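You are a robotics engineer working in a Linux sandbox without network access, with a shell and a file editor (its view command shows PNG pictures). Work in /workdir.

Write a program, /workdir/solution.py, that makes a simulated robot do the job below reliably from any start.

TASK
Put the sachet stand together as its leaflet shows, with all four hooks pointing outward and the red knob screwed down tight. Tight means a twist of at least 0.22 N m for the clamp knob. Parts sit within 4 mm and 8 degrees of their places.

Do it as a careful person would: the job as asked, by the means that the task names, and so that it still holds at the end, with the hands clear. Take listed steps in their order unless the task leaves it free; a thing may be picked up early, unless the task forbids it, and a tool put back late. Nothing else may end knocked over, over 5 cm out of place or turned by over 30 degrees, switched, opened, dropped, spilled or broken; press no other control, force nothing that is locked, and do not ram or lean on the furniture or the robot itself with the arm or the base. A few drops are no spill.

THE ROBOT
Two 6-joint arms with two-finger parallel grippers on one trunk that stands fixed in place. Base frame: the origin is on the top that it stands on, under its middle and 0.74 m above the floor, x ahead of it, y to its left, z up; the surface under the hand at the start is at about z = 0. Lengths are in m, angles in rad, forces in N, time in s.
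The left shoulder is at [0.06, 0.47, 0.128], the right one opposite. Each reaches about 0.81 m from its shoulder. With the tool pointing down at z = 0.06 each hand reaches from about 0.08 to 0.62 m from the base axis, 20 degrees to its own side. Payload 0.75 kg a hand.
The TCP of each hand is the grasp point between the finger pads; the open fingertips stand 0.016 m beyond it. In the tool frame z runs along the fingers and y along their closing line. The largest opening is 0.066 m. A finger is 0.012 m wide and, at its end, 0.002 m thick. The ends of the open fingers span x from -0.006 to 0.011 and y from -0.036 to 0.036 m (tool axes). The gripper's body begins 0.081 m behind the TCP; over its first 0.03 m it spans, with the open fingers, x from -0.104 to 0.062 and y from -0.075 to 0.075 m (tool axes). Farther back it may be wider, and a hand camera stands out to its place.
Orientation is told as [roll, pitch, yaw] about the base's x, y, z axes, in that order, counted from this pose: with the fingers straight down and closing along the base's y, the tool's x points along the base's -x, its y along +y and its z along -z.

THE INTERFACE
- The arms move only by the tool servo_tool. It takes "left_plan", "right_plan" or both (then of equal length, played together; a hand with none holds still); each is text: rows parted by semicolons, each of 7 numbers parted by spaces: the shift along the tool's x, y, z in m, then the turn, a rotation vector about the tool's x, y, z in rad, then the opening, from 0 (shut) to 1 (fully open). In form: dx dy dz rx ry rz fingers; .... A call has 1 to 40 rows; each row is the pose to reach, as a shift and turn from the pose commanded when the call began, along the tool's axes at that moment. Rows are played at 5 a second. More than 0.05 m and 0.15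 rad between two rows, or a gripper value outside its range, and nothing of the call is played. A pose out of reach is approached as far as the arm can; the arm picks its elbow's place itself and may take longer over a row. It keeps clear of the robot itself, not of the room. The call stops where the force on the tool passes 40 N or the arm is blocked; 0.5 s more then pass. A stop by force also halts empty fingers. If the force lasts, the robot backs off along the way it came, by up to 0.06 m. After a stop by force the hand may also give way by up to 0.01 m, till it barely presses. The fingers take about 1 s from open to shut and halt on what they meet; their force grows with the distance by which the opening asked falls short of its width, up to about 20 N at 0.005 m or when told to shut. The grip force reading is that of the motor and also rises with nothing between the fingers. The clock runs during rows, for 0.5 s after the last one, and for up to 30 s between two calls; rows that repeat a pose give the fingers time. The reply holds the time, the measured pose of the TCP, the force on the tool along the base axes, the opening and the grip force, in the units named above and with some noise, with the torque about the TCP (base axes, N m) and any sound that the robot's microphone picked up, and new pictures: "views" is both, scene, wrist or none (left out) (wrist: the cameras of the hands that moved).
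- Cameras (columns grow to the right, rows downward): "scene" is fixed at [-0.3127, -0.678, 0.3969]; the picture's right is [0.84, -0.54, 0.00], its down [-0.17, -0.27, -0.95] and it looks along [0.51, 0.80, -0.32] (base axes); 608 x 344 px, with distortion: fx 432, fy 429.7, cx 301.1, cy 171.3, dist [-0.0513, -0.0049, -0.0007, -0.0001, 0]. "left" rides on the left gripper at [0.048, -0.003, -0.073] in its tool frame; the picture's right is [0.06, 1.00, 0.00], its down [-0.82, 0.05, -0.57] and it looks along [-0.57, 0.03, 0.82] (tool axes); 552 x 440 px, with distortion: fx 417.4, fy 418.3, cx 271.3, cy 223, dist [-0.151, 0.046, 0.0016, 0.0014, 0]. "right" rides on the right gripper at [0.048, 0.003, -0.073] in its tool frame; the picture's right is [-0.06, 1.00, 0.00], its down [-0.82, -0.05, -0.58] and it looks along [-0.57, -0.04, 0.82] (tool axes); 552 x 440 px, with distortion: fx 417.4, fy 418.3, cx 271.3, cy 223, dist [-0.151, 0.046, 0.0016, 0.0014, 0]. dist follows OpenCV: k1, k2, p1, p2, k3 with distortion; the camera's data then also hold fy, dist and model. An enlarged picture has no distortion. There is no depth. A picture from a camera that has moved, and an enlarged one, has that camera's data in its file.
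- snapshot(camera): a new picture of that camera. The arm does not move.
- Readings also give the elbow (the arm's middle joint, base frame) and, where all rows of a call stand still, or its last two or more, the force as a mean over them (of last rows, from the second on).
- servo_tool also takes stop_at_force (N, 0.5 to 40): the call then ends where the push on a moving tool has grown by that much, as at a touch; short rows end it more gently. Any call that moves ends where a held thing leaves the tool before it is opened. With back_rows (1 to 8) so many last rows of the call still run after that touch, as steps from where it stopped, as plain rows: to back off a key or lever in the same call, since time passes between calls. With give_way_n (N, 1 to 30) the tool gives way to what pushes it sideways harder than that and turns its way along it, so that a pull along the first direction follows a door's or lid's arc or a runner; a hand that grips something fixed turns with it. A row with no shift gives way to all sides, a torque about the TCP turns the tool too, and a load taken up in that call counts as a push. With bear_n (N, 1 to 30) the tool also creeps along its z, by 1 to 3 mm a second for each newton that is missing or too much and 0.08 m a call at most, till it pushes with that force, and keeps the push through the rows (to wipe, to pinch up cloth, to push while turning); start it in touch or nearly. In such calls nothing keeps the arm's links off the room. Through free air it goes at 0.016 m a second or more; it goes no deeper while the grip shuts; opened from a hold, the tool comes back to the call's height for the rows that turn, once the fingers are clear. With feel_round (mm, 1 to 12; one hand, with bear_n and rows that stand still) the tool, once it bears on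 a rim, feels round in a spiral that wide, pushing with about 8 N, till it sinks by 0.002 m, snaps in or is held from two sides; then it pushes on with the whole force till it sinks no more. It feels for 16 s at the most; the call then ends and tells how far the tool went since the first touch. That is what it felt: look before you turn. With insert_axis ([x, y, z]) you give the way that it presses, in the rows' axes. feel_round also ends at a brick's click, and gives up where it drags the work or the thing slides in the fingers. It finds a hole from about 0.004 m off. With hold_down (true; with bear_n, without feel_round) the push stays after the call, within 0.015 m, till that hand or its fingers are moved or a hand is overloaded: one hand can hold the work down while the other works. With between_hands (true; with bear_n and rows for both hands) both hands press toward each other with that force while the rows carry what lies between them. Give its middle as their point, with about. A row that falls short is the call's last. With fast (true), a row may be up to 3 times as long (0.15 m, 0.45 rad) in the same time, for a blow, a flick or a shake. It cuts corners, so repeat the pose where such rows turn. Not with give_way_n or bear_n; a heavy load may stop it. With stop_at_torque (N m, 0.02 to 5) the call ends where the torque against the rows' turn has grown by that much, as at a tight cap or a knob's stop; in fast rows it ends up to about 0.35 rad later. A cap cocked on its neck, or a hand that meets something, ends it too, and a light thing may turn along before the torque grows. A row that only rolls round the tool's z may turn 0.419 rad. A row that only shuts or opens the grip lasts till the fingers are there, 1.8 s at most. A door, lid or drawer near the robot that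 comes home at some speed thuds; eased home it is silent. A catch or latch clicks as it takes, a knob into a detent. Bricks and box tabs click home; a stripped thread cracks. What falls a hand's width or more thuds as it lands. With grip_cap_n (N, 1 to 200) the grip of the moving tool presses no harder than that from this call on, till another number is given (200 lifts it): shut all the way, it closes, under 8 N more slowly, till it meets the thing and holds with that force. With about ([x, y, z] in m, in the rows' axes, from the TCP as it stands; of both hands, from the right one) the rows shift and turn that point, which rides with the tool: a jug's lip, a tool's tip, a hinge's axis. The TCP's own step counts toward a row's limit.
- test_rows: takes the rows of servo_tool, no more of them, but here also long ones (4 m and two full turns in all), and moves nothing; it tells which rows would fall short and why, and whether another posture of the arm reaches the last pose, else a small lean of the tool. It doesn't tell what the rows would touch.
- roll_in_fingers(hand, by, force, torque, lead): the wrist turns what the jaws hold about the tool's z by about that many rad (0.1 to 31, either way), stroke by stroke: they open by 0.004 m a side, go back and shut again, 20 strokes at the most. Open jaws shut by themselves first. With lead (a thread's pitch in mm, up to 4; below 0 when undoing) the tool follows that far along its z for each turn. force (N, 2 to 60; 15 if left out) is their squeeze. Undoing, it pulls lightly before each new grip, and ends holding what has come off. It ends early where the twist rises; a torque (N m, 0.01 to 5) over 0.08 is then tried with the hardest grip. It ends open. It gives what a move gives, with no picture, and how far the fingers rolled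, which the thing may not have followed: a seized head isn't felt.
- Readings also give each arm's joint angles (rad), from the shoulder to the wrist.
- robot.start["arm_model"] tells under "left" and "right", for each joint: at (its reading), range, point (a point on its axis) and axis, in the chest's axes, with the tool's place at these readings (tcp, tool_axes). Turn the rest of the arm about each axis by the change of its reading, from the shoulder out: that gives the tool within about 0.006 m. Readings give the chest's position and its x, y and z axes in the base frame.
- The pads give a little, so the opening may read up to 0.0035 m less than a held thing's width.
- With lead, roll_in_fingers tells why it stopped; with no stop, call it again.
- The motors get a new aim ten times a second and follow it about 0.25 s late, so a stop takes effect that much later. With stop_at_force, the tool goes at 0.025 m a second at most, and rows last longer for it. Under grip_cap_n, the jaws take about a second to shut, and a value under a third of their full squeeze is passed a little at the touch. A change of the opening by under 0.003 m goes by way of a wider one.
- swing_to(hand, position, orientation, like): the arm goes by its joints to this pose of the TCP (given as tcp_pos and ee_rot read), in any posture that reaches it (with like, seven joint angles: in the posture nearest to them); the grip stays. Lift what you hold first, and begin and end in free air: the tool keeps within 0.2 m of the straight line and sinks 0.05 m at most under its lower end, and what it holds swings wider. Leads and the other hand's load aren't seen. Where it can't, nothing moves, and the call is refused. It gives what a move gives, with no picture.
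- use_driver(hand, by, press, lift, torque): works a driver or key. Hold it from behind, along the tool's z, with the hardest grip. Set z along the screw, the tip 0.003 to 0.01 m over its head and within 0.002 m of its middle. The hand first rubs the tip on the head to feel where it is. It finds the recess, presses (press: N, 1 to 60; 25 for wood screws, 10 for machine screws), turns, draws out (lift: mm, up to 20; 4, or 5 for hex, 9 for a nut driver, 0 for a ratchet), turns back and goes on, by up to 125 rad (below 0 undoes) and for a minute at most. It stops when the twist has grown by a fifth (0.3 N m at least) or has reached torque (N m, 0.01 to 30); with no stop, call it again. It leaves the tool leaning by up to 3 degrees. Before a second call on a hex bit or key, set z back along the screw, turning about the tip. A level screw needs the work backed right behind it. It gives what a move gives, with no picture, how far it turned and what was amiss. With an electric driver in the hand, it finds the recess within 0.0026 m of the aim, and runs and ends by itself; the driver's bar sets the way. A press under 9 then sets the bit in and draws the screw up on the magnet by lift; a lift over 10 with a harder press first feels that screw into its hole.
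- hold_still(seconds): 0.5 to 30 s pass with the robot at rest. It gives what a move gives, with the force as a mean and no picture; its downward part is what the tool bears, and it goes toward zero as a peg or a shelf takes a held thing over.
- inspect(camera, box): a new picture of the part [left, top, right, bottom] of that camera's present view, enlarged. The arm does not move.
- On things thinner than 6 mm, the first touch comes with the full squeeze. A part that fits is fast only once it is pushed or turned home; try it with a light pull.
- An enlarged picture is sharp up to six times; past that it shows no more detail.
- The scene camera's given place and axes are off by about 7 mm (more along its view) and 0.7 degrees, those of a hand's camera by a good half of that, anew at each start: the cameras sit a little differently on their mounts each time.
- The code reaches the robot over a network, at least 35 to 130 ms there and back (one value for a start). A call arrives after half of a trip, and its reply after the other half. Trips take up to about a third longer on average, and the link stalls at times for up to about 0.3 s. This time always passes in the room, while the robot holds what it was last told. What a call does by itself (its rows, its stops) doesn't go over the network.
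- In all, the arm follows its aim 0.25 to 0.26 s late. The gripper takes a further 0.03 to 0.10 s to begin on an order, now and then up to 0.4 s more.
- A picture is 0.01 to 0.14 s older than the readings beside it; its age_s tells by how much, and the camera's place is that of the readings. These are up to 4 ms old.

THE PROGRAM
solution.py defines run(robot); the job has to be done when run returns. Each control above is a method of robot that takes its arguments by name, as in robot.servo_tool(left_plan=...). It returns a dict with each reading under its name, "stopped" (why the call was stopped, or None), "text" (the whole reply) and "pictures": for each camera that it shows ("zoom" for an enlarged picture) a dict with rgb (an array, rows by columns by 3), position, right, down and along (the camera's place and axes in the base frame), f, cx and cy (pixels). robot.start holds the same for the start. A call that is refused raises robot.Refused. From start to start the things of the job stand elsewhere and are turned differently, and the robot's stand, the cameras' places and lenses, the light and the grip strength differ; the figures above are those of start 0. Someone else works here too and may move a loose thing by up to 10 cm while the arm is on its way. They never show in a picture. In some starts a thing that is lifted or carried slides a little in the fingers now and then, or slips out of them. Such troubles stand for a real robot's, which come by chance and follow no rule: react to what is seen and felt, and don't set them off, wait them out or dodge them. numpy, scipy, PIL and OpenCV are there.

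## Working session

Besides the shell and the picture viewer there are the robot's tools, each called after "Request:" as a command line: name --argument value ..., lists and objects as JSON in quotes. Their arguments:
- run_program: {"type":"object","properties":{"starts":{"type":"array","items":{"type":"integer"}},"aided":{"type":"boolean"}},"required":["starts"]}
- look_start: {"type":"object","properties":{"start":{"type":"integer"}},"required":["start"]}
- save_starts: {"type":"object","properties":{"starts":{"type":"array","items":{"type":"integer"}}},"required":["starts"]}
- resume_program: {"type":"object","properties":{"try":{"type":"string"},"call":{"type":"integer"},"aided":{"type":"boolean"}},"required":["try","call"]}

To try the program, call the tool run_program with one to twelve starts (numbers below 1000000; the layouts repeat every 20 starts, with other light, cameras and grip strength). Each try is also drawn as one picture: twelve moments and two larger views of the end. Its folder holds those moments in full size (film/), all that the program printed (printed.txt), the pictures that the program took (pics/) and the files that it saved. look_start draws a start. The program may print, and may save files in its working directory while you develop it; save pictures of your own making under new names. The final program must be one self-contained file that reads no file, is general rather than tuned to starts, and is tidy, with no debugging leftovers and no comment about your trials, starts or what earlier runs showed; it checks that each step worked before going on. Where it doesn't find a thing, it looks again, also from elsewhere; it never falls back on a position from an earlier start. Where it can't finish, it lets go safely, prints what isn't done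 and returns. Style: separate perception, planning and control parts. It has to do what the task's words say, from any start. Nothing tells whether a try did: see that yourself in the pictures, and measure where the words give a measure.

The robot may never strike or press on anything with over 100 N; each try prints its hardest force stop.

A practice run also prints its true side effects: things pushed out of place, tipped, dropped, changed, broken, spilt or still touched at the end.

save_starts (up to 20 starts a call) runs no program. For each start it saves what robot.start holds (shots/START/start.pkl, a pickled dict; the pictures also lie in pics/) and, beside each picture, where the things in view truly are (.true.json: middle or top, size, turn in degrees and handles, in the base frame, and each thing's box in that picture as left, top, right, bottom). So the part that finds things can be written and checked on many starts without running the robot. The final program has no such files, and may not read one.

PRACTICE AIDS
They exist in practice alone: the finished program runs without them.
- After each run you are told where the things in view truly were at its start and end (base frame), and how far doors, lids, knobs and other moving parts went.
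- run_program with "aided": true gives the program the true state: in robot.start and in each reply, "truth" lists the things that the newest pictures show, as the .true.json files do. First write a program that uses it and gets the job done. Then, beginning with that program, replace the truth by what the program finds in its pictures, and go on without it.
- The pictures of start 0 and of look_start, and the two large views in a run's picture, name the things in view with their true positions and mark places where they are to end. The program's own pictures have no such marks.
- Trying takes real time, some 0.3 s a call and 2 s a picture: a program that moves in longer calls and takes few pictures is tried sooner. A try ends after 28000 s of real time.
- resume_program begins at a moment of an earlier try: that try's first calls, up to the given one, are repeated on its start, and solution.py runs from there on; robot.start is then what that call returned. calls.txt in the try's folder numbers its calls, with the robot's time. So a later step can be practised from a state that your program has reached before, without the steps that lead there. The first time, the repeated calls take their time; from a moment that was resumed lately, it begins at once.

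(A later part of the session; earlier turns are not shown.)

```bash
cd /workdir && cat src/25_parts.py src/30_arm.py src/00_head.py
```

```text
# ======================================================================================
# The kit and its surroundings
# ======================================================================================

BOARD_HEIGHT = 9 * MM
FLOOR_MARGIN = -1.3 * MM  # fingertips may come down on the table and on the board
BOARD_HALF = np.array([150, 250]) * MM
FOOT_RADIUS = 85 * MM
FOOT_HEIGHT = 14 * MM
SOCKET_FLOOR = 16 * MM
SOCKET_TOP = 47.7 * MM
POST_SHOULDER = 134.5 * MM
POST_LENGTH = 165 * MM
HUB_HALF = 8 * MM
SLOT_RADIUS = 29 * MM
TAB_LENGTH = 15 * MM
THREAD_PITCH = 1.25 * MM
THREAD_LENGTH = 7.6 * MM  # how far the knob goes down from where its thread catches
POST_HOLDER = shift(85 * MM, 130 * MM, 0)
HOOK_HOLDERS = [(-105 + 65 * k, -139.7) for k in range(4)]
QUARTERS = [turn(Z, k * np.pi / 2) for k in range(4)]


class Kind:
    """A sort of thing: how it can rest and how unsteadily, the turn after which it looks the same, its telltale paint."""

    def __init__(self, name, shape, stances, period, paint=PLAIN, balance=None, wobbles=(0,), twins=()):
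        self.name, self.shape, self.stances, self.period, self.paint = name, shape, stances, period * DEG, paint
        self.wobbles, self.twins = np.array(wobbles, float), [IDENTITY, *twins]
        self.balance = shape.centre if balance is None else np.multiply(balance, MM)


def stance(height, axis=X, degrees=0):
    return shift(0, 0, height * MM) @ turn(axis, degrees * DEG)


def lobed(z):
    angles = (np.arange(8)[:, None] * 45 + (-7, 0, 7)).ravel() * DEG
    return [(r * np.cos(a), r * np.sin(a), z) for a, r in zip(angles, itertools.cycle((17.6, 18.1, 17.6)))]


def hub_holes(z):
    holes = [rectangle(11.8, 11.8, z)] + [apply(quarter, rectangle(12.85, 5.8, z, 29)) for quarter in QUARTERS]
    return [Rim(hole, Z * np.sign(z)) for hole in holes]


BOARD = Kind("board", Shape(
    [Solid(box(299.5, 499.5, -9, 0), WOOD, 0.5), Solid(box(27, 27, 0.1, 25, 85, 130), PLAIN, 0.5),
     *(Solid(box(16, 23, 0.1, 16.3, *place), PLAIN, 0.4) for place in HOOK_HOLDERS)],
    [Rim(rectangle(6, 13, 16.3, *place)) for place in HOOK_HOLDERS]), [stance(9)], 360)
LEAFLET = Kind("leaflet", Shape(
    [Solid(rectangle(1, 420, 4, -95.5) + rectangle(1, 420, 260, 52) + rectangle(1, 1, 0, 52))]), [stance(0)], 360)
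FOOT = Kind("foot", Shape(
    [Solid(circle(85, 0, 96) + circle(85, 13.6, 96), RED, 4.5), Solid(box(28.3, 28.3, 15, 47.7), PLAIN, 0.5)],
    [Rim(rectangle(20.2, 20.2, 47.7))]), [stance(0)], 90)
POST = Kind("post", Shape(
    [Solid(box(16, 16, 0, 134.5), PLAIN, 0.4), Solid(box(11, 11, 134.5, 144.5) + rectangle(7.5, 7.5, 149)),
     Solid(circle(3.8, 149, 16) + circle(3.8, 163.5, 16) + circle(2.9, 165, 16))]),
    [stance(8, Y, 90), stance(0)], 360, wobbles=(0, 5), twins=[shift(POST_SHOULDER * Z) @ turn(X, np.pi)])
HUB = Kind("hub", Shape(
    [Solid(box(82, 24, -8, 8), PLAIN, 0.5), Solid(box(24, 82, -8, 8), PLAIN, 0.5)],
    hub_holes(8) + hub_holes(-8)), [stance(8)], 90)
KNOB = Kind("knob", Shape(
    [Solid(lobed(29.2) + lobed(45) + circle(9, 48, 12), RED), Solid(circle(10.8, 0) + circle(10.8, 29.2))]),
    [stance(0), stance(47.5, X, 180), stance(14, Y, 78) @ shift(0, 0, -16 * MM)], 360, RED, wobbles=(0, 0, 8))
HOOK = Kind("hook", Shape(
    [Solid(box(20, 14, 0, 22), YELLOW, 1.8), Solid(box(11.6, 5, -12.4, 0) + rectangle(7.6, 3, -15.2), YELLOW, 0.3),
     Solid(rod((8, 0, 8), (79, 0, 8), 2), WIRE), Solid(rod((79, 0, 8), (92, 0, 22.5), 2), WIRE),
     Solid(ball((92, 0, 22.5), 3.8), YELLOW)]),
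    [stance(7, X, 90), stance(7, X, -90), stance(15.7, Y, 15.6), stance(16.3), stance(22, X, 180)], 360, YELLOW, (9, 0, 8),
    (0, 0, 3, np.inf, 3))

TABLE = Body(Shape([Solid(box(2000, 2000, -200, 0))]), np.eye(4), FLOOR_MARGIN)
WALL = Body(Shape([Solid(box(200, 2000, 0, 1000, 780))]), IDENTITY)
TRUNK_BASE = Body(Shape([Solid(circle(49, 0, 48) + circle(49, 51, 48))]), np.eye(4))
POLE = Solid(rod((6, 0, 70), (-200, 0, 700), 17))
TRUNK = Body(Shape([Solid(circle(43, 51) + circle(30, 105)), POLE]), IDENTITY, 4 * MM)
TRUNK_ZONE = Body(Shape([POLE]), IDENTITY, 22 * MM)  # the robot does not let its arms come nearer


class Part(Body):
    """A thing of the job. Once built in, it has a parent and its proper pose in the parent's axes."""

    def __init__(self, kind):
        super().__init__(kind.shape, None, FLOOR_MARGIN if kind is BOARD else 0.0)
        self.kind = kind
        self.parent = self.seat = None
        self.first_seen = None  # a body that stays where the part was in the first views
        self.searches = 0  # how often it has been looked for since it was last in hand

# ======================================================================================
# The arms: kinematics and shape
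# ======================================================================================

UPPER_ARM = np.array([0.0595, 0, 0.3])
FOREARM = 0.3
HAND_LENGTH = 0.2
REACH = 0.6025  # from the shoulder to the wrist, with the elbow just short of straight
JOINT_AXES = (Z, Y, Y, Z, Y, Z)
LINKS = [shift(link) for link in (0 * Z, UPPER_ARM, FOREARM * Z, 0 * Z, 0 * Z, HAND_LENGTH * Z)]
LOWEST = np.array([-2.9, -1.7, 0.3, -2.9, 0.25, -2.98])
HIGHEST = np.array([2.9, 1.15, 2.9, 2.9, 2.15, 2.98])
FULL_OPENING = 0.066
EMPTY_OPENING = 0.6 * MM  # shut fingers that read less hold nothing
FINGERTIP = np.array([3.5, 0, 16]) * MM  # middle of the fingers' ends in the tool's axes


def finger_shape(side):
    inner = [(-1.7, 0, 16), (8.7, 0, 16), (-22.5, 4.5, -42), (29.5, 4.5, -42), (-16, 5, -81), (23, 5, -81)]
    outer = [(-1.2, 2, 16), (8.2, 2, 16), (-11.5, 22, -42), (18.5, 22, -42), (-16, 22, -81), (23, 22, -81)]
    return Shape([Solid(np.multiply(inner + outer, (1, side, 1)))])


def fingertip_outline(opening):
    """What a hand's camera sees of the ends of its own fingers."""
    line = np.array([(-11.16, 2.3, -14), (-1.72, 0, 16), (8.69, 0, 16), (15.07, 12, -14)]) + Y * opening / 2 / MM
    return Shape([], [Rim(line * (1, side, 1), -Z, closed=False) for side in (1, -1)])


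FINGERS = {side: finger_shape(side) for side in (1, -1)}
HOUSING = Shape([Solid(box(78, 150, -111, -81) + box(62, 90, -111, -81, 31)), Solid(box(84, 56, -150, -81, -70)),
                 Solid(box(70, 80, -225, -111))])
CAMERA_CASE = Shape([Solid(box(30, 40, -90, -64, 50))])
FOREARM_SHAPE = Shape([Solid(rod((0, 0, -20), (0, 0, 300), 34))])
UPPER_ARM_SHAPE = Shape([Solid(rod((0, 0, 0), (0, 0, 315), 30)), Solid(circle(55, -40) + circle(55, 50))])


class Offsets:
    """How far each joint truly lies from its reading."""

    def __init__(self):
        self.angles = np.zeros(6)

    def move(self, change):
        self.angles = self.angles + change


class Hand:
    """What is known of one arm. Joint angles are always as read; poses are true unless they are called nominal."""

    def __init__(self, side, start):
        self.side = side
        mirror = -1 if side == "left" else 1
        self.signs = np.array([mirror, 1, 1, mirror, 1, mirror])
        self.shoulder = np.array([0.06, -0.47 * mirror, 0.128])
        self.offsets = Offsets()
        self.fix = IDENTITY  # further correction, in the base frame, that holds near the present posture
        self.load = self.grasp = self.grip = None  # the part held, the grasp used, the part's pose in the tool's axes
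        self.read(start)
        self.nominal_mount = inv(self.nominal_tool(self.q)) @ camera_frame(start["pictures"][side])
        self.mount = Body(None, self.nominal_mount)

    def read(self, reply):
        rotation = Rotation.from_euler("xyz", reply[f"{self.side}_ee_rot"]).as_matrix() @ DOWN
        self.opening = reply[f"{self.side}_opening"]
        self.twist = -rotation[:, 2] @ reply[f"{self.side}_wrist_torque"]  # against a clockwise roll
        self.follow(pose(rotation, reply[f"{self.side}_tcp_pos"]))

    def follow(self, nominal_tool):
        self.q = self.nominal_joints(nominal_tool)
        self.correct(self.fix)

    def correct(self, fix):
        self.fix = fix
        self.tool = self.tool_at(self.q)
        if self.load:
            self.load.frame = self.tool @ self.grip

    def roll(self, q):
        """The last joint's angle, clockwise as seen from behind the hand."""
        return q[5] * self.signs[5]

    def chain(self, angles, fix=IDENTITY):
        """Frames at the six joints and at the tool."""
        frames, frame = [], fix @ shift(self.shoulder)
        for axis, angle, link in zip(JOINT_AXES, angles * self.signs, LINKS):
            frames.append(frame @ turn(axis, angle))
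            frame = frames[-1] @ link
        return frames + [frame]

    def nominal_tool(self, q):
        return self.chain(q)[-1]

    def true_chain(self, q):
        return self.chain(q + self.offsets.angles, self.fix)

    def tool_at(self, q):
        return self.true_chain(q)[-1]

    def jacobian(self, q, point):
        """Shift of a point on the tool, and the tool's turn, for each joint; in the base's axes."""
        frames = np.array(self.true_chain(q)[:6])
        axes = np.einsum("kij,kj->ki", frames[:, :3, :3], JOINT_AXES) * self.signs[:, None]
        return np.c_[np.cross(axes, point - frames[:, :3, 3]), axes].T

    def nominal_joints(self, tools):
        """Joint angles for one pose or for a stack of poses; the elbow is straight where they are out of reach."""
        tools = np.asarray(tools)
        wrist = tools[..., :3, 3] - HAND_LENGTH * tools[..., :3, 2] - self.shoulder
        x, y, z = np.moveaxis(wrist, -1, 0)
        upper, kink = np.linalg.norm(UPPER_ARM), np.arctan2(UPPER_ARM[0], UPPER_ARM[2])
        bend = np.arccos(np.clip((x * x + y * y + z * z - upper ** 2 - FOREARM ** 2) / (2 * upper * FOREARM), -1, 1))
        base = np.arctan2(y, x)
        lift = np.arctan2(np.hypot(x, y), z) - np.arctan2(FOREARM * np.sin(bend), upper + FOREARM * np.cos(bend))
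        forearm = rotations(base[..., None] * Z) @ rotations((lift + bend)[..., None] * Y)
        m = np.swapaxes(forearm, -1, -2) @ tools[..., :3, :3]
        wrist_angles = (np.arctan2(m[..., 1, 2], m[..., 0, 2]), np.arccos(np.clip(m[..., 2, 2], -1, 1)),
                        np.arctan2(m[..., 2, 1], -m[..., 2, 0]))
        return np.stack([base, lift - kink, bend + kink, *wrist_angles], -1) * self.signs

    def eased(self, tools, pivot=FINGERTIP):
        """Poses that lean about a point of the tool towards the shoulder, as far as it takes to reach them."""
        tools = np.array(tools)
        point = tools[..., :3, :3] @ pivot + tools[..., :3, 3]
        wrist = tools[..., :3, 3] - HAND_LENGTH * tools[..., :3, 2] - point
        shoulder = apply(self.fix, self.shoulder) - point
        a, b = np.linalg.norm(wrist, axis=-1), np.linalg.norm(shoulder, axis=-1)
        widest = np.arccos(np.clip((a * a + b * b - REACH ** 2) / (2 * a * b + 1e-12), -1, 1))
        excess = np.maximum(angle_between(wrist, shoulder) - widest, 0)
        tools[..., :3, :3] = rotations(unit(np.cross(wrist, shoulder)) * excess[..., None]) @ tools[..., :3, :3]
        tools[..., :3, 3] = point - tools[..., :3, :3] @ pivot
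        return tools

    def joints(self, tools):
        return self.nominal_joints(inv(self.fix) @ self.eased(tools)) - self.offsets.angles

    def postures(self, tools, most_lean):
        """Joint angles for a stack of poses, and how awkward they are; infinitely so if they lean too much."""
        q = self.joints(tools)
        lean = angle_between(tools[..., :3, 2], self.eased(tools)[..., :3, 2])
        room = np.minimum(q - LOWEST, HIGHEST - q)
        cost = np.exp(-np.maximum(room, 0) / (0.1, 0.1, 0.3, 0.2, 0.1, 0.1)).sum(-1) + np.abs(q) @ (0, 0, 0, 0.1, 0, 0.06)
        return q, np.where((room > 0).all(-1) & (lean < most_lean), cost + 2 * lean / most_lean, np.inf)

    def gripper(self, tool, opening):
        fingers = [Body(FINGERS[side], tool @ shift(0, side * opening / 2, 0), 1.5 * MM) for side in FINGERS]
        return fingers + [Body(HOUSING, tool, 5 * MM), Body(CAMERA_CASE, tool, 3 * MM)]

    def bodies(self, q=None, opening=None):
        """Fingers, housing, camera, forearm and upper arm; as they are now unless told otherwise."""
        frames = self.true_chain(self.q if q is None else q)
        links = [Body(FOREARM_SHAPE, frames[2], 4 * MM), Body(UPPER_ARM_SHAPE, frames[1], 4 * MM)]
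        return self.gripper(frames[-1], self.opening if opening is None else opening) + links


def camera_frame(picture):
    left, _, right = np.linalg.svd(np.array([picture["right"], picture["down"], picture["along"]]).T)
    return pose(left @ right, picture["position"])
"""Assemble the sachet stand: foot, post, hub, clamp knob and four hooks."""

import collections
import contextlib
import copy
import functools
import itertools

import cv2
import numpy as np
from scipy.optimize import linprog
from scipy.spatial import ConvexHull
from scipy.spatial.transform import Rotation


class Setback(Exception):
    """A step did not work out, but may be tried again."""


class Impasse(Exception):
    """The job cannot go on."""
```

```bash
cd /workdir && grep -n "" runs/020_start13/log.txt | sed -n '/DROP post/,/\[217/p' | cut -c1-420 | head -120
```

```text
40:[ 60 122.2] DROP post [250.5  -9.5  63.2  -0.2   0.2   0.8]
41:[ 62 125.2] SETBACK dropped on purpose
42:[ 62 125.2] CHECKPOINT step
43:[ 77 138.3] time_s: 138.3
44:left_tcp_pos: [0.4066, 0.2363, 0.1737]
45:left_ee_rot: [-0.08, -0.098, -0.506]
46:left_force: [-3.6, 2.0, 3.9]
47:left_wrist_torque: [-0.24, -0.05, -0.02]
48:left_opening: 0.0074
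49:left_finger_force: 32.9
50:left_joint angles: [0.557, 0.14, 0.0, 1.581, 0.077, 1.319, 0.031]
51:left_elbow: [0.1475, 0.4177, 0.4181]
52:right_tcp_pos: [0.2365, -0.3444, 0.2849]
53:right_ee_rot: [0.016, -0.431, 1.499]
54:right_force: [0.8, -0.2, 0.4]
55:right_wrist_torque: [-0.01, -0.01, 0.0]
56:right_opening: 0.0658
57:right_finger_force: 0.1
58:right_joint angles: [0.237, -0.585, 0.0, 1.97, 0.415, 1.628, -1.215]
59:right_elbow: [-0.0511, -0.4954, 0.4116]
60:left joints allow a turn about the tool's z of: [2.967, -2.967]
61:chest position: [0.0001, 0.0001, 0.1279]
62:chest axes: [[1.0, 0.0, 0.0001], [0.0, 1.0, 0.0001], [-0.0001, -0.0001, 1.0]]
63:stops so far: 1, the hardest at 42 N
64:stopped in row 6 (left hand): the force on the tool passed its limit at 42 N (the readings are from after the stop); the commanded pose is now the measured one
65:[ 77 138.3] SETBACK the left arm stopped: stopped in row 6 (left hand): the force on the tool passed its limit at 42 N (the readings are from after the stop); the commanded pose is now the measured one
66:[ 77 138.3] CHECKPOINT step
67:[ 94 150.4] time_s: 150.4
68:left_tcp_pos: [0.3993, 0.2377, 0.1665]
69:left_ee_rot: [-0.066, -0.079, -0.567]
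70:left_force: [-6.5, 4.4, -2.6]
71:left_wrist_torque: [-0.18, -0.21, 0.04]
72:left_opening: 0.0064
73:left_finger_force: 33.1
74:left_joint angles: [0.569, 0.138, 0.0, 1.607, 0.068, 1.318, -0.017]
75:left_elbow: [0.1456, 0.4151, 0.4161]
76:right_tcp_pos: [0.2364, -0.3444, 0.285]
77:right_ee_rot: [0.016, -0.431, 1.499]
78:right_force: [0.0, 1.2, 0.0]
79:right_wrist_torque: [0.0, -0.01, -0.01]
80:right_opening: 0.0658
81:right_finger_force: 0.1
82:right_joint angles: [0.237, -0.585, 0.0, 1.97, 0.415, 1.628, -1.215]
83:right_elbow: [-0.0511, -0.4954, 0.4116]
84:left joints allow a turn about the tool's z of: [2.967, -2.967]
85:chest position: [0.0001, 0.0001, 0.1279]
86:chest axes: [[1.0, 0.0, 0.0], [0.0, 1.0, 0.0], [0.0, 0.0, 1.0]]
87:stops so far: 2, the hardest at 42 N
88:stopped in row 5 (left hand): the force on the tool passed its limit at 40 N (the readings are from after the stop); the commanded pose is now the measured one
89:[ 94 150.4] SETBACK the left arm stopped: stopped in row 5 (left hand): the force on the tool passed its limit at 40 N (the readings are from after the stop); the commanded pose is now the measured one
90:[ 94 150.4] CHECKPOINT step
91:[111 163.1] time_s: 163.1
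92:left_tcp_pos: [0.2968, 0.1452, 0.1762]
93:left_ee_rot: [-0.061, -0.093, -0.873]
94:left_force: [-3.2, 4.0, 0.1]
95:left_wrist_torque: [-0.05, -0.21, -0.01]
96:left_opening: 0.0067
97:left_finger_force: 32.7
98:left_joint angles: [0.913, 0.091, 0.0, 1.635, 0.059, 1.321, 0.024]
99:left_elbow: [0.1136, 0.4009, 0.4207]
100:right_tcp_pos: [0.2363, -0.3444, 0.2851]
101:right_ee_rot: [0.016, -0.433, 1.499]
102:right_force: [0.5, -0.2, 0.6]
103:right_wrist_torque: [0.0, 0.02, -0.01]
104:right_opening: 0.0658
105:right_finger_force: 0.0
106:right_joint angles: [0.237, -0.586, 0.0, 1.97, 0.415, 1.628, -1.215]
107:right_elbow: [-0.0511, -0.4954, 0.4116]
108:left joints allow a turn about the tool's z of: [2.967, -2.967]
109:chest position: [0.0001, 0.0001, 0.1279]
110:chest axes: [[1.0, 0.0, 0.0001], [0.0, 1.0, 0.0], [-0.0001, 0.0, 1.0]]
111:stops so far: 3, the hardest at 42 N
112:stopped in row 6 (left hand): the force on the tool passed its limit at 41 N (the readings are from after the stop); the commanded pose is now the measured one
113:[111 163.1] SETBACK the left arm stopped: stopped in row 6 (left hand): the force on the tool passed its limit at 41 N (the readings are from after the stop); the commanded pose is now the measured one
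114:[111 163.1] CHECKPOINT step
115:[128 175.5] time_s: 175.5
116:left_tcp_pos: [0.2736, 0.1471, 0.1755]
117:left_ee_rot: [-0.065, -0.098, -0.934]
118:left_force: [-0.1, -0.6, 4.7]
119:left_wrist_torque: [-0.15, -0.18, 0.0]
120:left_opening: 0.0066
121:left_finger_force: 33.2
122:left_joint angles: [0.953, 0.04, 0.0, 1.703, 0.065, 1.3, 0.002]
123:left_elbow: [0.1026, 0.4094, 0.4257]
124:right_tcp_pos: [0.2363, -0.3444, 0.2852]
125:right_ee_rot: [0.016, -0.433, 1.499]
126:right_force: [0.3, 0.0, -0.2]
127:right_wrist_torque: [-0.01, 0.04, 0.03]
128:right_opening: 0.0658
129:right_finger_force: 0.0
130:right_joint angles: [0.237, -0.586, 0.0, 1.97, 0.415, 1.628, -1.215]
131:right_elbow: [-0.0511, -0.4954, 0.4116]
132:left joints allow a turn about the tool's z of: [2.967, -2.967]
133:chest position: [0.0001, 0.0001, 0.1279]
134:chest axes: [[1.0, 0.0, 0.0001], [0.0, 1.0, 0.0001], [-0.0001, -0.0001, 1.0]]
135:stops so far: 4, the hardest at 42 N
136:stopped in row 6 (left hand): the force on the tool passed its limit at 41 N (the readings are from after the stop); the commanded pose is now the measured one
137:[128 175.5] SETBACK the left arm stopped: stopped in row 6 (left hand): the force on the tool passed its limit at 41 N (the readings are from after the stop); the commanded pose is now the measured one
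138:[128 175.5] CHECKPOINT step
139:[145 187.7] time_s: 187.7
140:left_tcp_pos: [0.2752, 0.1147, 0.1719]
141:left_ee_rot: [-0.063, -0.101, -1.016]
142:left_force: [-2.3, 3.6, -0.4]
143:left_wrist_torque: [-0.18, -0.22, 0.01]
144:left_opening: 0.0067
145:left_finger_force: 32.9
146:left_joint angles: [0.995, 0.134, 0.0, 1.593, 0.068, 1.316, -0.038]
147:left_elbow: [0.1137, 0.3841, 0.4161]
148:right_tcp_pos: [0.2362, -0.3444, 0.2853]
149:right_ee_rot: [0.016, -0.433, 1.499]
150:right_force: [0.4, -1.0, 0.5]
151:right_wrist_torque: [0.03, 0.0, 0.02]
152:right_opening: 0.0658
153:right_finger_force: 0.1
154:right_joint angles: [0.237, -0.586, 0.0, 1.97, 0.415, 1.628, -1.215]
155:right_elbow: [-0.0511, -0.4954, 0.4116]
156:left joints allow a turn about the tool's z of: [2.967, -2.967]
157:chest position: [0.0001, 0.0001, 0.1279]
158:chest axes: [[1.0, 0.0, 0.0], [0.0, 1.0, 0.0], [0.0, 0.0, 1.0]]
159:stops so far: 5, the hardest at 42 N
```

```bash
cd /workdir && sed -n 30,42p runs/020_start13/log.txt | cut -c1-200; grep -n "^\[" runs/020_start13/log.txt | sed -n '/\[163/,/\[263/p' | cut -c1-200 | head -40; sed -n 58,80p runs/020_start13/calls.txt | cut -c1-160; ls runs/020_start13/s0[5-9]* runs/020_start13/s1[0-9][0-9]_*
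```

```text
[ 45 105.4] follow post [-0.3  0.1 -0.3 -0.4 -0.4  0.9]
[ 47 108.4]    settled left [-0.1  1.4  0.7  2.9  0.4  3.6]
[ 49 109.5]    study post 2 [0.83]
[ 49 109.5] follow post [-0.4  0.6  0.7  0.4  0.2 -0. ]
[ 53 115.2]    settled left [-0.6  0.8 -1.1  5.5  6.8  4.2]
[ 54 116.3] closed left 15.6 16.0
[ 59 119.0]    study post 2 [0.88, 0.87, 0.67]
[ 59 119.0] load post [ 0.3  0.3 -1.   0.7 -0.9  0.1]
[ 59 119.0]    fix left [-1.3 -1.4 -1.3  0.1  0.1 -0.4] [array([-0.2, -0.1,  0.1,  0. ,  0. , -0. ]), array([-0.1, -0.1,  0.5,  0. , -0. , -0. ])]
[ 59 119.0] CHECKPOINT step
[ 60 122.2] DROP post [250.5  -9.5  63.2  -0.2   0.2   0.8]
[ 62 125.2] SETBACK dropped on purpose
[ 62 125.2] CHECKPOINT step
163:[163 201.2] time_s: 201.2
185:[163 201.2] SETBACK the left arm stopped: stopped in row 3 (left hand): the force on the tool passed its limit at 40 N (the readings are from after the stop); the commanded pose is now the measure
186:[163 201.2] CHECKPOINT step
187:[181 213.7]    settled left [-1.6  0.8 -1.3  7.   1.2 -0.8]
188:[190 224.0]    study foot 2 [0.82]
189:[190 224.0]    study foot 2 [0.83]
190:[190 224.0]    study foot 2 [0.81]
191:[190 224.0]    study post 16 [0.11, 0.05, 0.12]
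192:[194 228.4]    study foot 2 [0.81]
193:[194 228.4]    study foot 2 [0.8]
194:[194 228.4]    study foot 2 [0.93]
195:[194 228.4]    study post 16 [0.2, 0.09, 0.15]
196:[198 232.8] search post 0.76 [223.1 227.   17.3  45.6  84.  -59.3]
197:[198 232.8]   shaken 0.75 [223.3 228.   17.5  49.1  82.5 -55.7]
198:[198 232.8] CHECKPOINT step
199:[198 232.8] plan 3.2 post left [4,0,116|1.0,0.0,-0.0|x-0.0] goal 3
200:[202 267.6]    study post 2 [0.88]
201:[202 267.6] follow post [ 0.9 -0.8  0.3  0.   3.5  0.9]
202:[205 271.9]    settled left [ 0.4 -0.2  1.2 -1.4  0.4  0.2]
203:[207 272.9]    study post 2 [0.83]
204:[207 272.9] follow post [ 0.6  0.3 -1.6 -0.  -2.6  1.7]
205:[211 277.7]    settled left [-1.4  0.8 -2.4  5.1  8.5  0.1]
206:[212 279.1] closed left 15.1 16.0
207:[217 282.1]    study post 2 [0.7, 0.81, 0.76]
208:[217 282.1] load post [-1.2  1.  -0.1 -0.5 -1.4  0.3]
209:[217 282.1]    fix left [ 1.2 -1.6 -3.8 -0.2  0.  -0. ] [array([-0.1,  0.4,  0.4, -0. , -0. , -0.1]), array([-0.2, -0.4,  0.2,  0.1, -0.1,  0.1])]
210:[217 282.1] CHECKPOINT step
211:[222 291.9]    study foot 8 [0.62]
212:[222 291.9]    study foot 2 [0.75]
213:[222 291.9]    study foot 8 [0.0]
214:[222 291.9]    study post 2 [0.86, 0.92, 0.79]
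215:[222 291.9] load post [ 4.8 -0.6 -3.4  0.1  0.6  0. ]
216:[222 291.9]    fix left [-1.7  1.2 -0.5 -0.1 -0.4 -0.1] [array([ 0.2,  0.2, -0.4,  0. , -0.1,  0.2]), array([-0.7, -1. ,  0.6, -0. , -0.1,  0.1])]
217:[222 291.9] miss [-5.6 -0.1 36.5] [-0.2  0.9  1.3]
218:[224 296.7]    settled left [ 0.3  0.1  0.8 -3.3 -0.8 -6.8]
219:[228 297.8]    study foot 8 [0.65]
220:[228 297.8]    study foot 2 [0.77]
221:[228 297.8]    study foot 8 [0.0]
222:[228 297.8]    study post 2 [0.84, 0.93, 0.82]
223:[228 297.8] load post [ 0.1  0.  -0.1  0.1  0.  -0. ]
58 119.1 s inspect
59 119.2 s snapshot
60 122.2 s servo_tool
61 123.6 s servo_tool
62 125.2 s servo_tool
63 126.3 s hold_still
64 126.3 s inspect
65 126.4 s inspect
66 126.5 s snapshot
67 128.2 s servo_tool
68 129.4 s hold_still
69 129.5 s inspect
70 129.7 s inspect
71 129.8 s snapshot
72 135.2 s servo_tool
73 136.2 s hold_still
74 136.3 s inspect
75 136.4 s inspect
76 136.6 s snapshot
77 138.3 s servo_tool
78 139.1 s swing_to
79 140.5 s servo_tool
80 141.6 s hold_still
runs/020_start13/s059_04_load.jpg
runs/020_start13/s190_05_unseen.jpg
runs/020_start13/s194_06_unseen.jpg
runs/020_start13/s198_07_find.jpg
```

```bash
cd /workdir && grep "^\[" runs/020_start13/log.txt | grep -v "study\|settled\|fix " | sed -n '/\[348/,/\[611/p' | cut -c1-170
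```

```text
[348 469.0] seat hub [-0.3 -0.6  3.1 -0.1 -0.   1.6]
[348 469.0] CHECKPOINT step
[348 469.0] plan 1.6 knob left [-1,3,30|0.0,0.0,-1.0|x-0.4] goal 0
[354 481.1] follow knob [0. 0. 0. 0. 0. 0.]
[354 481.1] search knob 0.09 [372.9 144.9   8.4  -0.    0.4  22.2]
[354 481.1] search knob 0.87 [372.  156.9  17.4 -66.6  51.6  72.3]
[354 481.1] SETBACK the knob is not where it was
[354 481.1] CHECKPOINT step
[355 483.5] plan 5.4 knob left [6,2,12|0.9,0.4,0.0|x-0.0] goal 0
[359 488.1] follow knob [-0.6  0.6  1.1  0.3 -1.1 -0.1]
[364 492.9] follow knob [-1.1 -0.4  0.4 -0.9 -0.2 -2.9]
[367 497.0] closed left 21.2 21.6
[372 499.7] load knob [-0.9 -0.1  0.3 -4.4 -1.8  0.8]
[372 499.7] CHECKPOINT step
[372 499.7] pass on 16 [-3,-1,30|0.0,0.0,-1.0|x-0.9]
[373 504.8] time_s: 504.8
[373 504.8] SETBACK the left arm stopped: stopped in row 8 (left hand): the held thing left the tool; the commanded pose is now the measured one
[373 504.8] CHECKPOINT step
[392 522.4] search knob 0.19 [246.5 -42.9  23.7   0.5  -0.6 -19.6]
[392 522.4] search knob 0.27 [ 244.1 -101.2   35.2   96.7    3.9 -123.8]
[392 522.4]   shaken 0.29 [ 242.5 -100.3   35.8   95.4    7.  -123.3]
[392 522.4] search knob 0.84 [369.  159.9  55.8 107.  144.7  -0.5]
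[392 522.4]   shaken 0.82 [ 369.2  159.5   55.3 -106.4 -145.1    0.4]
[392 522.4] CHECKPOINT step
[392 522.4] plan 4.5 knob left [0,0,18|0.0,0.0,1.0|x+0.9] goal 0
[396 556.4] follow knob [-0.1 -1.3 -1.1 -0.2 -0.   1.5]
[400 560.4] follow knob [ 0.2 -0.4 -0.2 -0.2 -0.1  0.7]
[403 564.8] closed left 21.0 21.6
[408 567.4] load knob [-0.   0.2 -0.   0.8 -0.1 -0.4]
[408 567.4] CHECKPOINT step
[408 567.4] pass on 16 None
[413 574.8] load knob [ 0.   0.   0.  -0.1  0.1  0.7]
[417 582.3] CHECKPOINT step
[417 582.3] plan 4.5 knob left [0,0,18|0.0,0.0,1.0|x+0.4] goal 0
[421 588.7] follow knob [ 1.3  0.8 -1.2 -0.2 -0.4  0.1]
[425 592.7] follow knob [ 0.3 -0.1  0.1 -0.  -0.1 -0.1]
[427 595.8] closed left 20.2 21.6
[432 598.8] load knob [0.2 0.2 1.1 0.1 0.  1.2]
[432 598.8] CHECKPOINT step
[432 598.8] pass on 16 None
[437 607.6] load knob [-0.  -0.  -0.  -0.  -0.   0.5]
[442 617.4] CHECKPOINT step
[442 617.4] plan 4.5 knob left [0,0,18|0.0,0.0,1.0|x-0.4] goal 0
[446 623.6] follow knob [ 0.8 -0.8 -0.9 -0.4 -0.2 -0.5]
[451 628.8] follow knob [ 0.1 -0.4  0.3 -0.   0.   0.3]
[454 632.5] closed left 20.5 21.6
[459 635.3] load knob [-0.   0.2  0.6 -0.2  0.1 -0.4]
[459 635.3] CHECKPOINT step
[459 635.3] pass on 16 None
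[464 645.2] load knob [-0.  -0.   0.   0.   0.   0.2]
[468 652.6] CHECKPOINT step
[468 652.6] plan 4.5 knob left [0,0,18|0.0,0.0,1.0|x-0.9] goal 1
[472 660.5] follow knob [ 0.9 -0.9 -1.1 -0.3  0.1 -0.5]
[476 664.6] follow knob [-0.2  0.1  0.2 -0.1  0.  -0.1]
[480 671.3] closed left 21.1 21.6
[485 674.3] load knob [ 0.2  0.2  1.9 -0.8  0.1  1.1]
[485 674.3] CHECKPOINT step
[485 674.3] pass on 16 None
[490 685.6] load knob [-0.   0.   0.1  0.1  0.1 -0.1]
[494 693.2] CHECKPOINT step
[494 693.2] plan 4.5 knob left [0,0,18|0.0,0.0,1.0|x-0.4] goal 1
[498 699.7] follow knob [-0.4 -2.  -0.2  0.   0.4 -0.3]
[502 703.9] follow knob [-0.2 -0.   0.9 -0.  -0.   0.4]
[504 706.9] closed left 20.8 21.6
[509 709.7] load knob [ 0.3  0.2  0.5  0.  -0.   0.1]
[509 709.7] CHECKPOINT step
[509 709.7] pass on 16 None
[514 720.2] load knob [ 0.   0.   0.  -0.   0.2  0. ]
[518 728.3] CHECKPOINT step
[518 728.3] plan 4.5 knob left [0,0,18|0.0,0.0,1.0|x+0.4] goal 1
[522 734.3] follow knob [-1.3 -0.4 -1.1  0.5  0.1 -0.1]
[526 738.4] follow knob [ 0.1  0.3  0.2  0.1  0.1 -0. ]
[528 741.4] closed left 20.3 21.6
[533 744.5] load knob [-0.   0.2  0.8 -0.1  0.1 -0.5]
[533 744.5] CHECKPOINT step
[533 744.5] pass on 16 None
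[538 754.9] load knob [-0.1 -0.   0.1  0.1 -0.1 -0.1]
[542 762.7] CHECKPOINT step
[542 762.7] plan 4.6 knob left [0,0,18|0.0,0.0,1.0|x+0.9] goal 0
[546 767.8] follow knob [-0.5  1.1 -1.   0.4 -0.2 -0.2]
[551 772.8] follow knob [ 0.2  0.3  0.   0.1 -0.   0.1]
[553 775.7] closed left 20.8 21.6
[558 778.8] load knob [-0.2  0.2  0.7  0.1  0.  -0. ]
[558 778.8] CHECKPOINT step
[558 778.8] pass on 16 None
[563 787.5] load knob [-0.   0.   0.1  0.1  0.  -0.5]
[567 795.1] CHECKPOINT step
[567 795.1] plan 4.6 knob left [2,1,17|0.4,0.2,0.9|x+0.8] goal 0
[571 800.9] follow knob [0.  2.  0.  0.3 0.  0. ]
[578 809.2] follow knob [ 0.2  0.   0.1  0.  -0.1  0.4]
[580 812.2] closed left 20.9 21.6
[585 814.9] load knob [ 0.2  0.2 -0.1  0.4 -0.1 -0.4]
[585 814.9] CHECKPOINT step
[585 814.9] pass on 16 [1,-3,30|0.0,0.0,-1.0|x+0.4]
[590 826.4] load knob [-0.   0.   0.1  0.1 -0.4  0.3]
[594 833.9] follow knob [-2.3  0.7  0.7 -0.7  0.3 -0.1]
[598 837.8] follow knob [-0.4  0.3 -0.6 -0.4  0.4  0.5]
[603 845.0] closed right 33.8 34.3
[609 849.4] load knob [-2.   0.   0.4  3.   0.3  1.5]
[611 856.2] CHECKPOINT step
```

```bash
cd /workdir && grep "^\[" runs/020_start13/log.txt | sed -n '/^\[1077/,$p' | cut -c1-170
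```

```text
[1077 1566.4]    study hook 2 [0.91]
[1077 1566.4]    study hook 2 [0.83]
[1077 1566.4]    study hook 2 [0.89]
[1077 1566.4]    study hook 2 [0.77, 0.79, 0.62]
[1077 1566.4]    fix right [ 2.7 -1.8  1.2  0.3 -0.2  0.3] [array([-0.1,  0.1, -0.9, -0. , -0.2, -0.1]), array([ 0.4, -0.9,  1.1,  0.2, -0. ,  0.1])]
[1077 1566.4] seat hook [ 0.6  0.3  0.1  0.5  0.3 -0.2]
[1077 1566.4] CHECKPOINT step
[1077 1566.4] plan 100.4 hook right [-1,0,6|-0.3,0.0,-1.0|x-1.0] goal 1
[1081 1584.1]    study hook 2 [0.78]
[1081 1584.1] follow hook [-1.1  0.9  0.6  0.7  1.1 -0.1]
[1086 1591.2]    settled right [-0.4  0.8 -0.7  2.9 -2.1  0.4]
[1088 1592.3]    study hook 2 [0.84]
[1088 1592.3] follow hook [ 0.4 -0.3 -1.  -1.3 -0.8  0.3]
[1092 1597.7]    settled right [  0.9   2.5   0.5   6.4 -10.6   0. ]
[1093 1598.8] closed right 13.0 14.0
[1098 1601.5]    study hook 2 [0.49, 0.76, 0.64]
[1098 1601.5] load hook [ 0.2  0.2 -0.4 -0.4 -0.2 -0.6]
[1098 1601.5]    fix right [-0.6  0.6 -0.5 -0.   0.   0.1] [array([-0.3, -0.2, -0.1,  0.1, -0.1,  0. ]), array([-0.4, -0.3,  0.1,  0. , -0.1, -0. ])]
[1098 1601.5] CHECKPOINT step
[1104 1619.2]    study hook 2 [0.88]
[1104 1619.2]    study hook 2 [0.83]
[1104 1619.2]    study hook 2 [0.81]
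[1104 1619.2]    study hook 10 [0.75, 0.59, 0.6]
[1104 1619.2] load hook [ 0.4 -0.1 -0.5 -0.2  0.6  0.7]
[1104 1619.2]    fix right [ 1.8 -1.8  1.6  0.1 -0.4 -0. ] [array([-0.1,  0.1, -0.8, -0. , -0.1,  0. ]), array([ 0.1, -0.8,  1.5,  0.2, -0. ,  0.1])]
[1104 1619.2] miss [ 4.  -4.8 27.2] [-0.1 -0.2 -0.5]
[1109 1631.8]    settled right [ 0.1 -0.5 -1.6  3.4 -3.4  1.2]
[1113 1632.9]    study hook 2 [0.89]
[1113 1632.9]    study hook 2 [0.83]
[1113 1632.9]    study hook 2 [0.82]
[1113 1632.9]    study hook 2 [0.74, 0.55, 0.69]
[1113 1632.9] load hook [ 0.1  0.  -0.2 -0.1  0.   0. ]
[1113 1632.9]    fix right [ 1.7 -2.   1.8 -0.  -0.5 -0.2] [array([-0.3,  0.2, -0.5, -0. , -0.1, -0. ]), array([-0. , -0.7,  1.5,  0.2, -0. ,  0. ])]
[1113 1632.9] miss [ 1.  -0.3 20. ] [ 0.4 -0.3 -0.1]
[1118 1641.7]    study hook 2 [0.93]
[1118 1641.7]    study hook 2 [0.85]
[1118 1641.7]    study hook 2 [0.8]
[1118 1641.7]    study hook 2 [0.71, 0.59, 0.79]
[1118 1641.7] load hook [-0.3 -0.1  0.3  0.5 -0.3  0.1]
[1118 1641.7]    fix right [ 1.6 -2.3  1.8 -0.  -0.6 -0.1] [array([-0.4,  0.1, -0.5, -0. , -0.1, -0. ]), array([-0.1, -1.1,  1.8,  0.2,  0. ,  0. ])]
[1118 1641.7] miss [ 1.1 -0.8 10.9] [-0.8 -0.4  0.1]
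[1123 1650.4]    study hook 2 [0.89]
[1123 1650.4]    study hook 2 [0.87]
[1123 1650.4]    study hook 2 [0.79]
[1123 1650.4]    study hook 2 [0.68, 0.82, 0.69]
[1123 1650.4] load hook [-0.2 -0.1  0.3 -0.6 -0.2 -0.3]
[1123 1650.4]    fix right [ 1.6 -2.3  0.9  0.1 -0.4  0.1] [array([-0.4,  0.1, -0.7, -0. , -0.2, -0. ]), array([-0.1, -1.2,  1.7,  0.1, -0. , -0. ])]
[1123 1650.4] miss [ 0.5 -0.2  0. ] [0.1 0.2 0.1]
[1129 1661.9]    study hook 2 [0.91]
[1129 1661.9]    study hook 2 [0.8]
[1129 1661.9]    study hook 2 [0.89]
[1129 1661.9]    study hook 2 [0.72, 0.81, 0.83]
[1129 1661.9]    fix right [ 2.  -3.2  1.3  0.2 -0.2 -0.1] [array([-0.3, -0.1, -0.3, -0. , -0.1, -0.1]), array([-0. , -1.2,  1.2,  0.2, -0. ,  0.1])]
[1129 1661.9] seat hook [0.6 0.3 0.  1.9 0.6 0.4]
[1129 1661.9] CHECKPOINT step
[1129 1661.9] SETBACK no hand can take the hook to its place
[1129 1661.9] CHECKPOINT step
[1129 1661.9] SETBACK no hand can take the hook to its place
[1129 1661.9] CHECKPOINT step
[1129 1661.9] SETBACK no hand can take the hook to its place
[1129 1661.9] CHECKPOINT step
[1129 1661.9] SETBACK no hand can take the hook to its place
[1129 1661.9] CHECKPOINT step
[1129 1661.9] CHECKPOINT step
[1135 1678.2]    study hook 2 [0.88]
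[1135 1678.2]    study hook 2 [0.87]
[1135 1678.2]    study hook 2 [0.87]
[1135 1678.2]    study hook 2 [0.47, 0.68, 0.4]
[1135 1678.2]    fix left [-0.9 -0.1  0.5 -0.   0.3  0.2] [array([ 0.2, -0.4, -1.1, -0. , -0.1,  0. ]), array([-0.6, -0.5,  1.4, -0. , -0.2,  0. ])]
[1135 1678.2] seat hook [ 0.3  0.2  0.1  0.1  0.8 -0.3]
[1135 1678.2] CHECKPOINT step
[1139 1685.1]    study hook 2 [0.89]
[1139 1685.1]    study hook 2 [0.86]
[1139 1685.1]    study hook 2 [0.87]
[1139 1685.1]    study hook 2 [0.58, 0.49, 0.36]
[1139 1685.1]    fix left [-1.3  0.1  0.6  0.   0.4  0.3] [array([ 0.2, -0.1, -1. , -0. , -0.1,  0. ]), array([-0.6, -0.9,  0.9, -0. , -0.2,  0. ])]
[1139 1685.1] seat hook [ 0.2 -0.1  0.1 -0.5  0.7 -0.2]
[1143 1692.3]    study hook 2 [0.87]
[1143 1692.3]    study hook 2 [0.86]
[1143 1692.3]    study hook 2 [0.88]
[1143 1692.3]    study hook 2 [0.56, 0.69, 0.1]
[1143 1692.3]    fix left [-1.7  0.2  0.7  0.   0.4  0.3] [array([ 0.3, -0.2, -1. , -0. , -0.1, -0. ]), array([-0.7, -0.9,  0.6, -0. , -0.2,  0. ])]
[1143 1692.3] seat hook [ 0.3  0.1  0.1 -0.5  0.9 -0.4]
[1147 1699.4]    study hook 2 [0.87]
[1147 1699.4]    study hook 2 [0.86]
[1147 1699.4]    study hook 2 [0.88]
[1147 1699.4]    study hook 2 [0.79, 0.74, 0.79]
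[1147 1699.4]    fix left [-2.1  0.8  0.6  0.1  0.5  0.2] [array([ 0.5,  0.1, -0.7, -0. , -0.1,  0. ]), array([-0.8, -0.8,  0. ,  0.2, -0.2,  0.1])]
[1147 1699.4] seat hook [ 0.6 -0.   0.1  0.6  0.6 -0.9]
[1151 1706.3]    study hook 2 [0.91]
[1151 1706.3]    study hook 2 [0.88]
[1151 1706.3]    study hook 2 [0.87]
[1151 1706.3]    study hook 2 [0.73, 0.85, 0.8]
[1151 1706.3]    fix left [-1.9  1.1  1.7  0.1  0.3  0.4] [array([ 0.5, -0.2, -0.5, -0. , -0.1,  0. ]), array([-0.6, -0.8,  0.6,  0.1, -0.2,  0.1])]
[1151 1706.3] seat hook [ 0.8 -0.3  0.3  0.9  0.6  0.3]
[1151 1706.3] cpu 623 s, pictures 450
```

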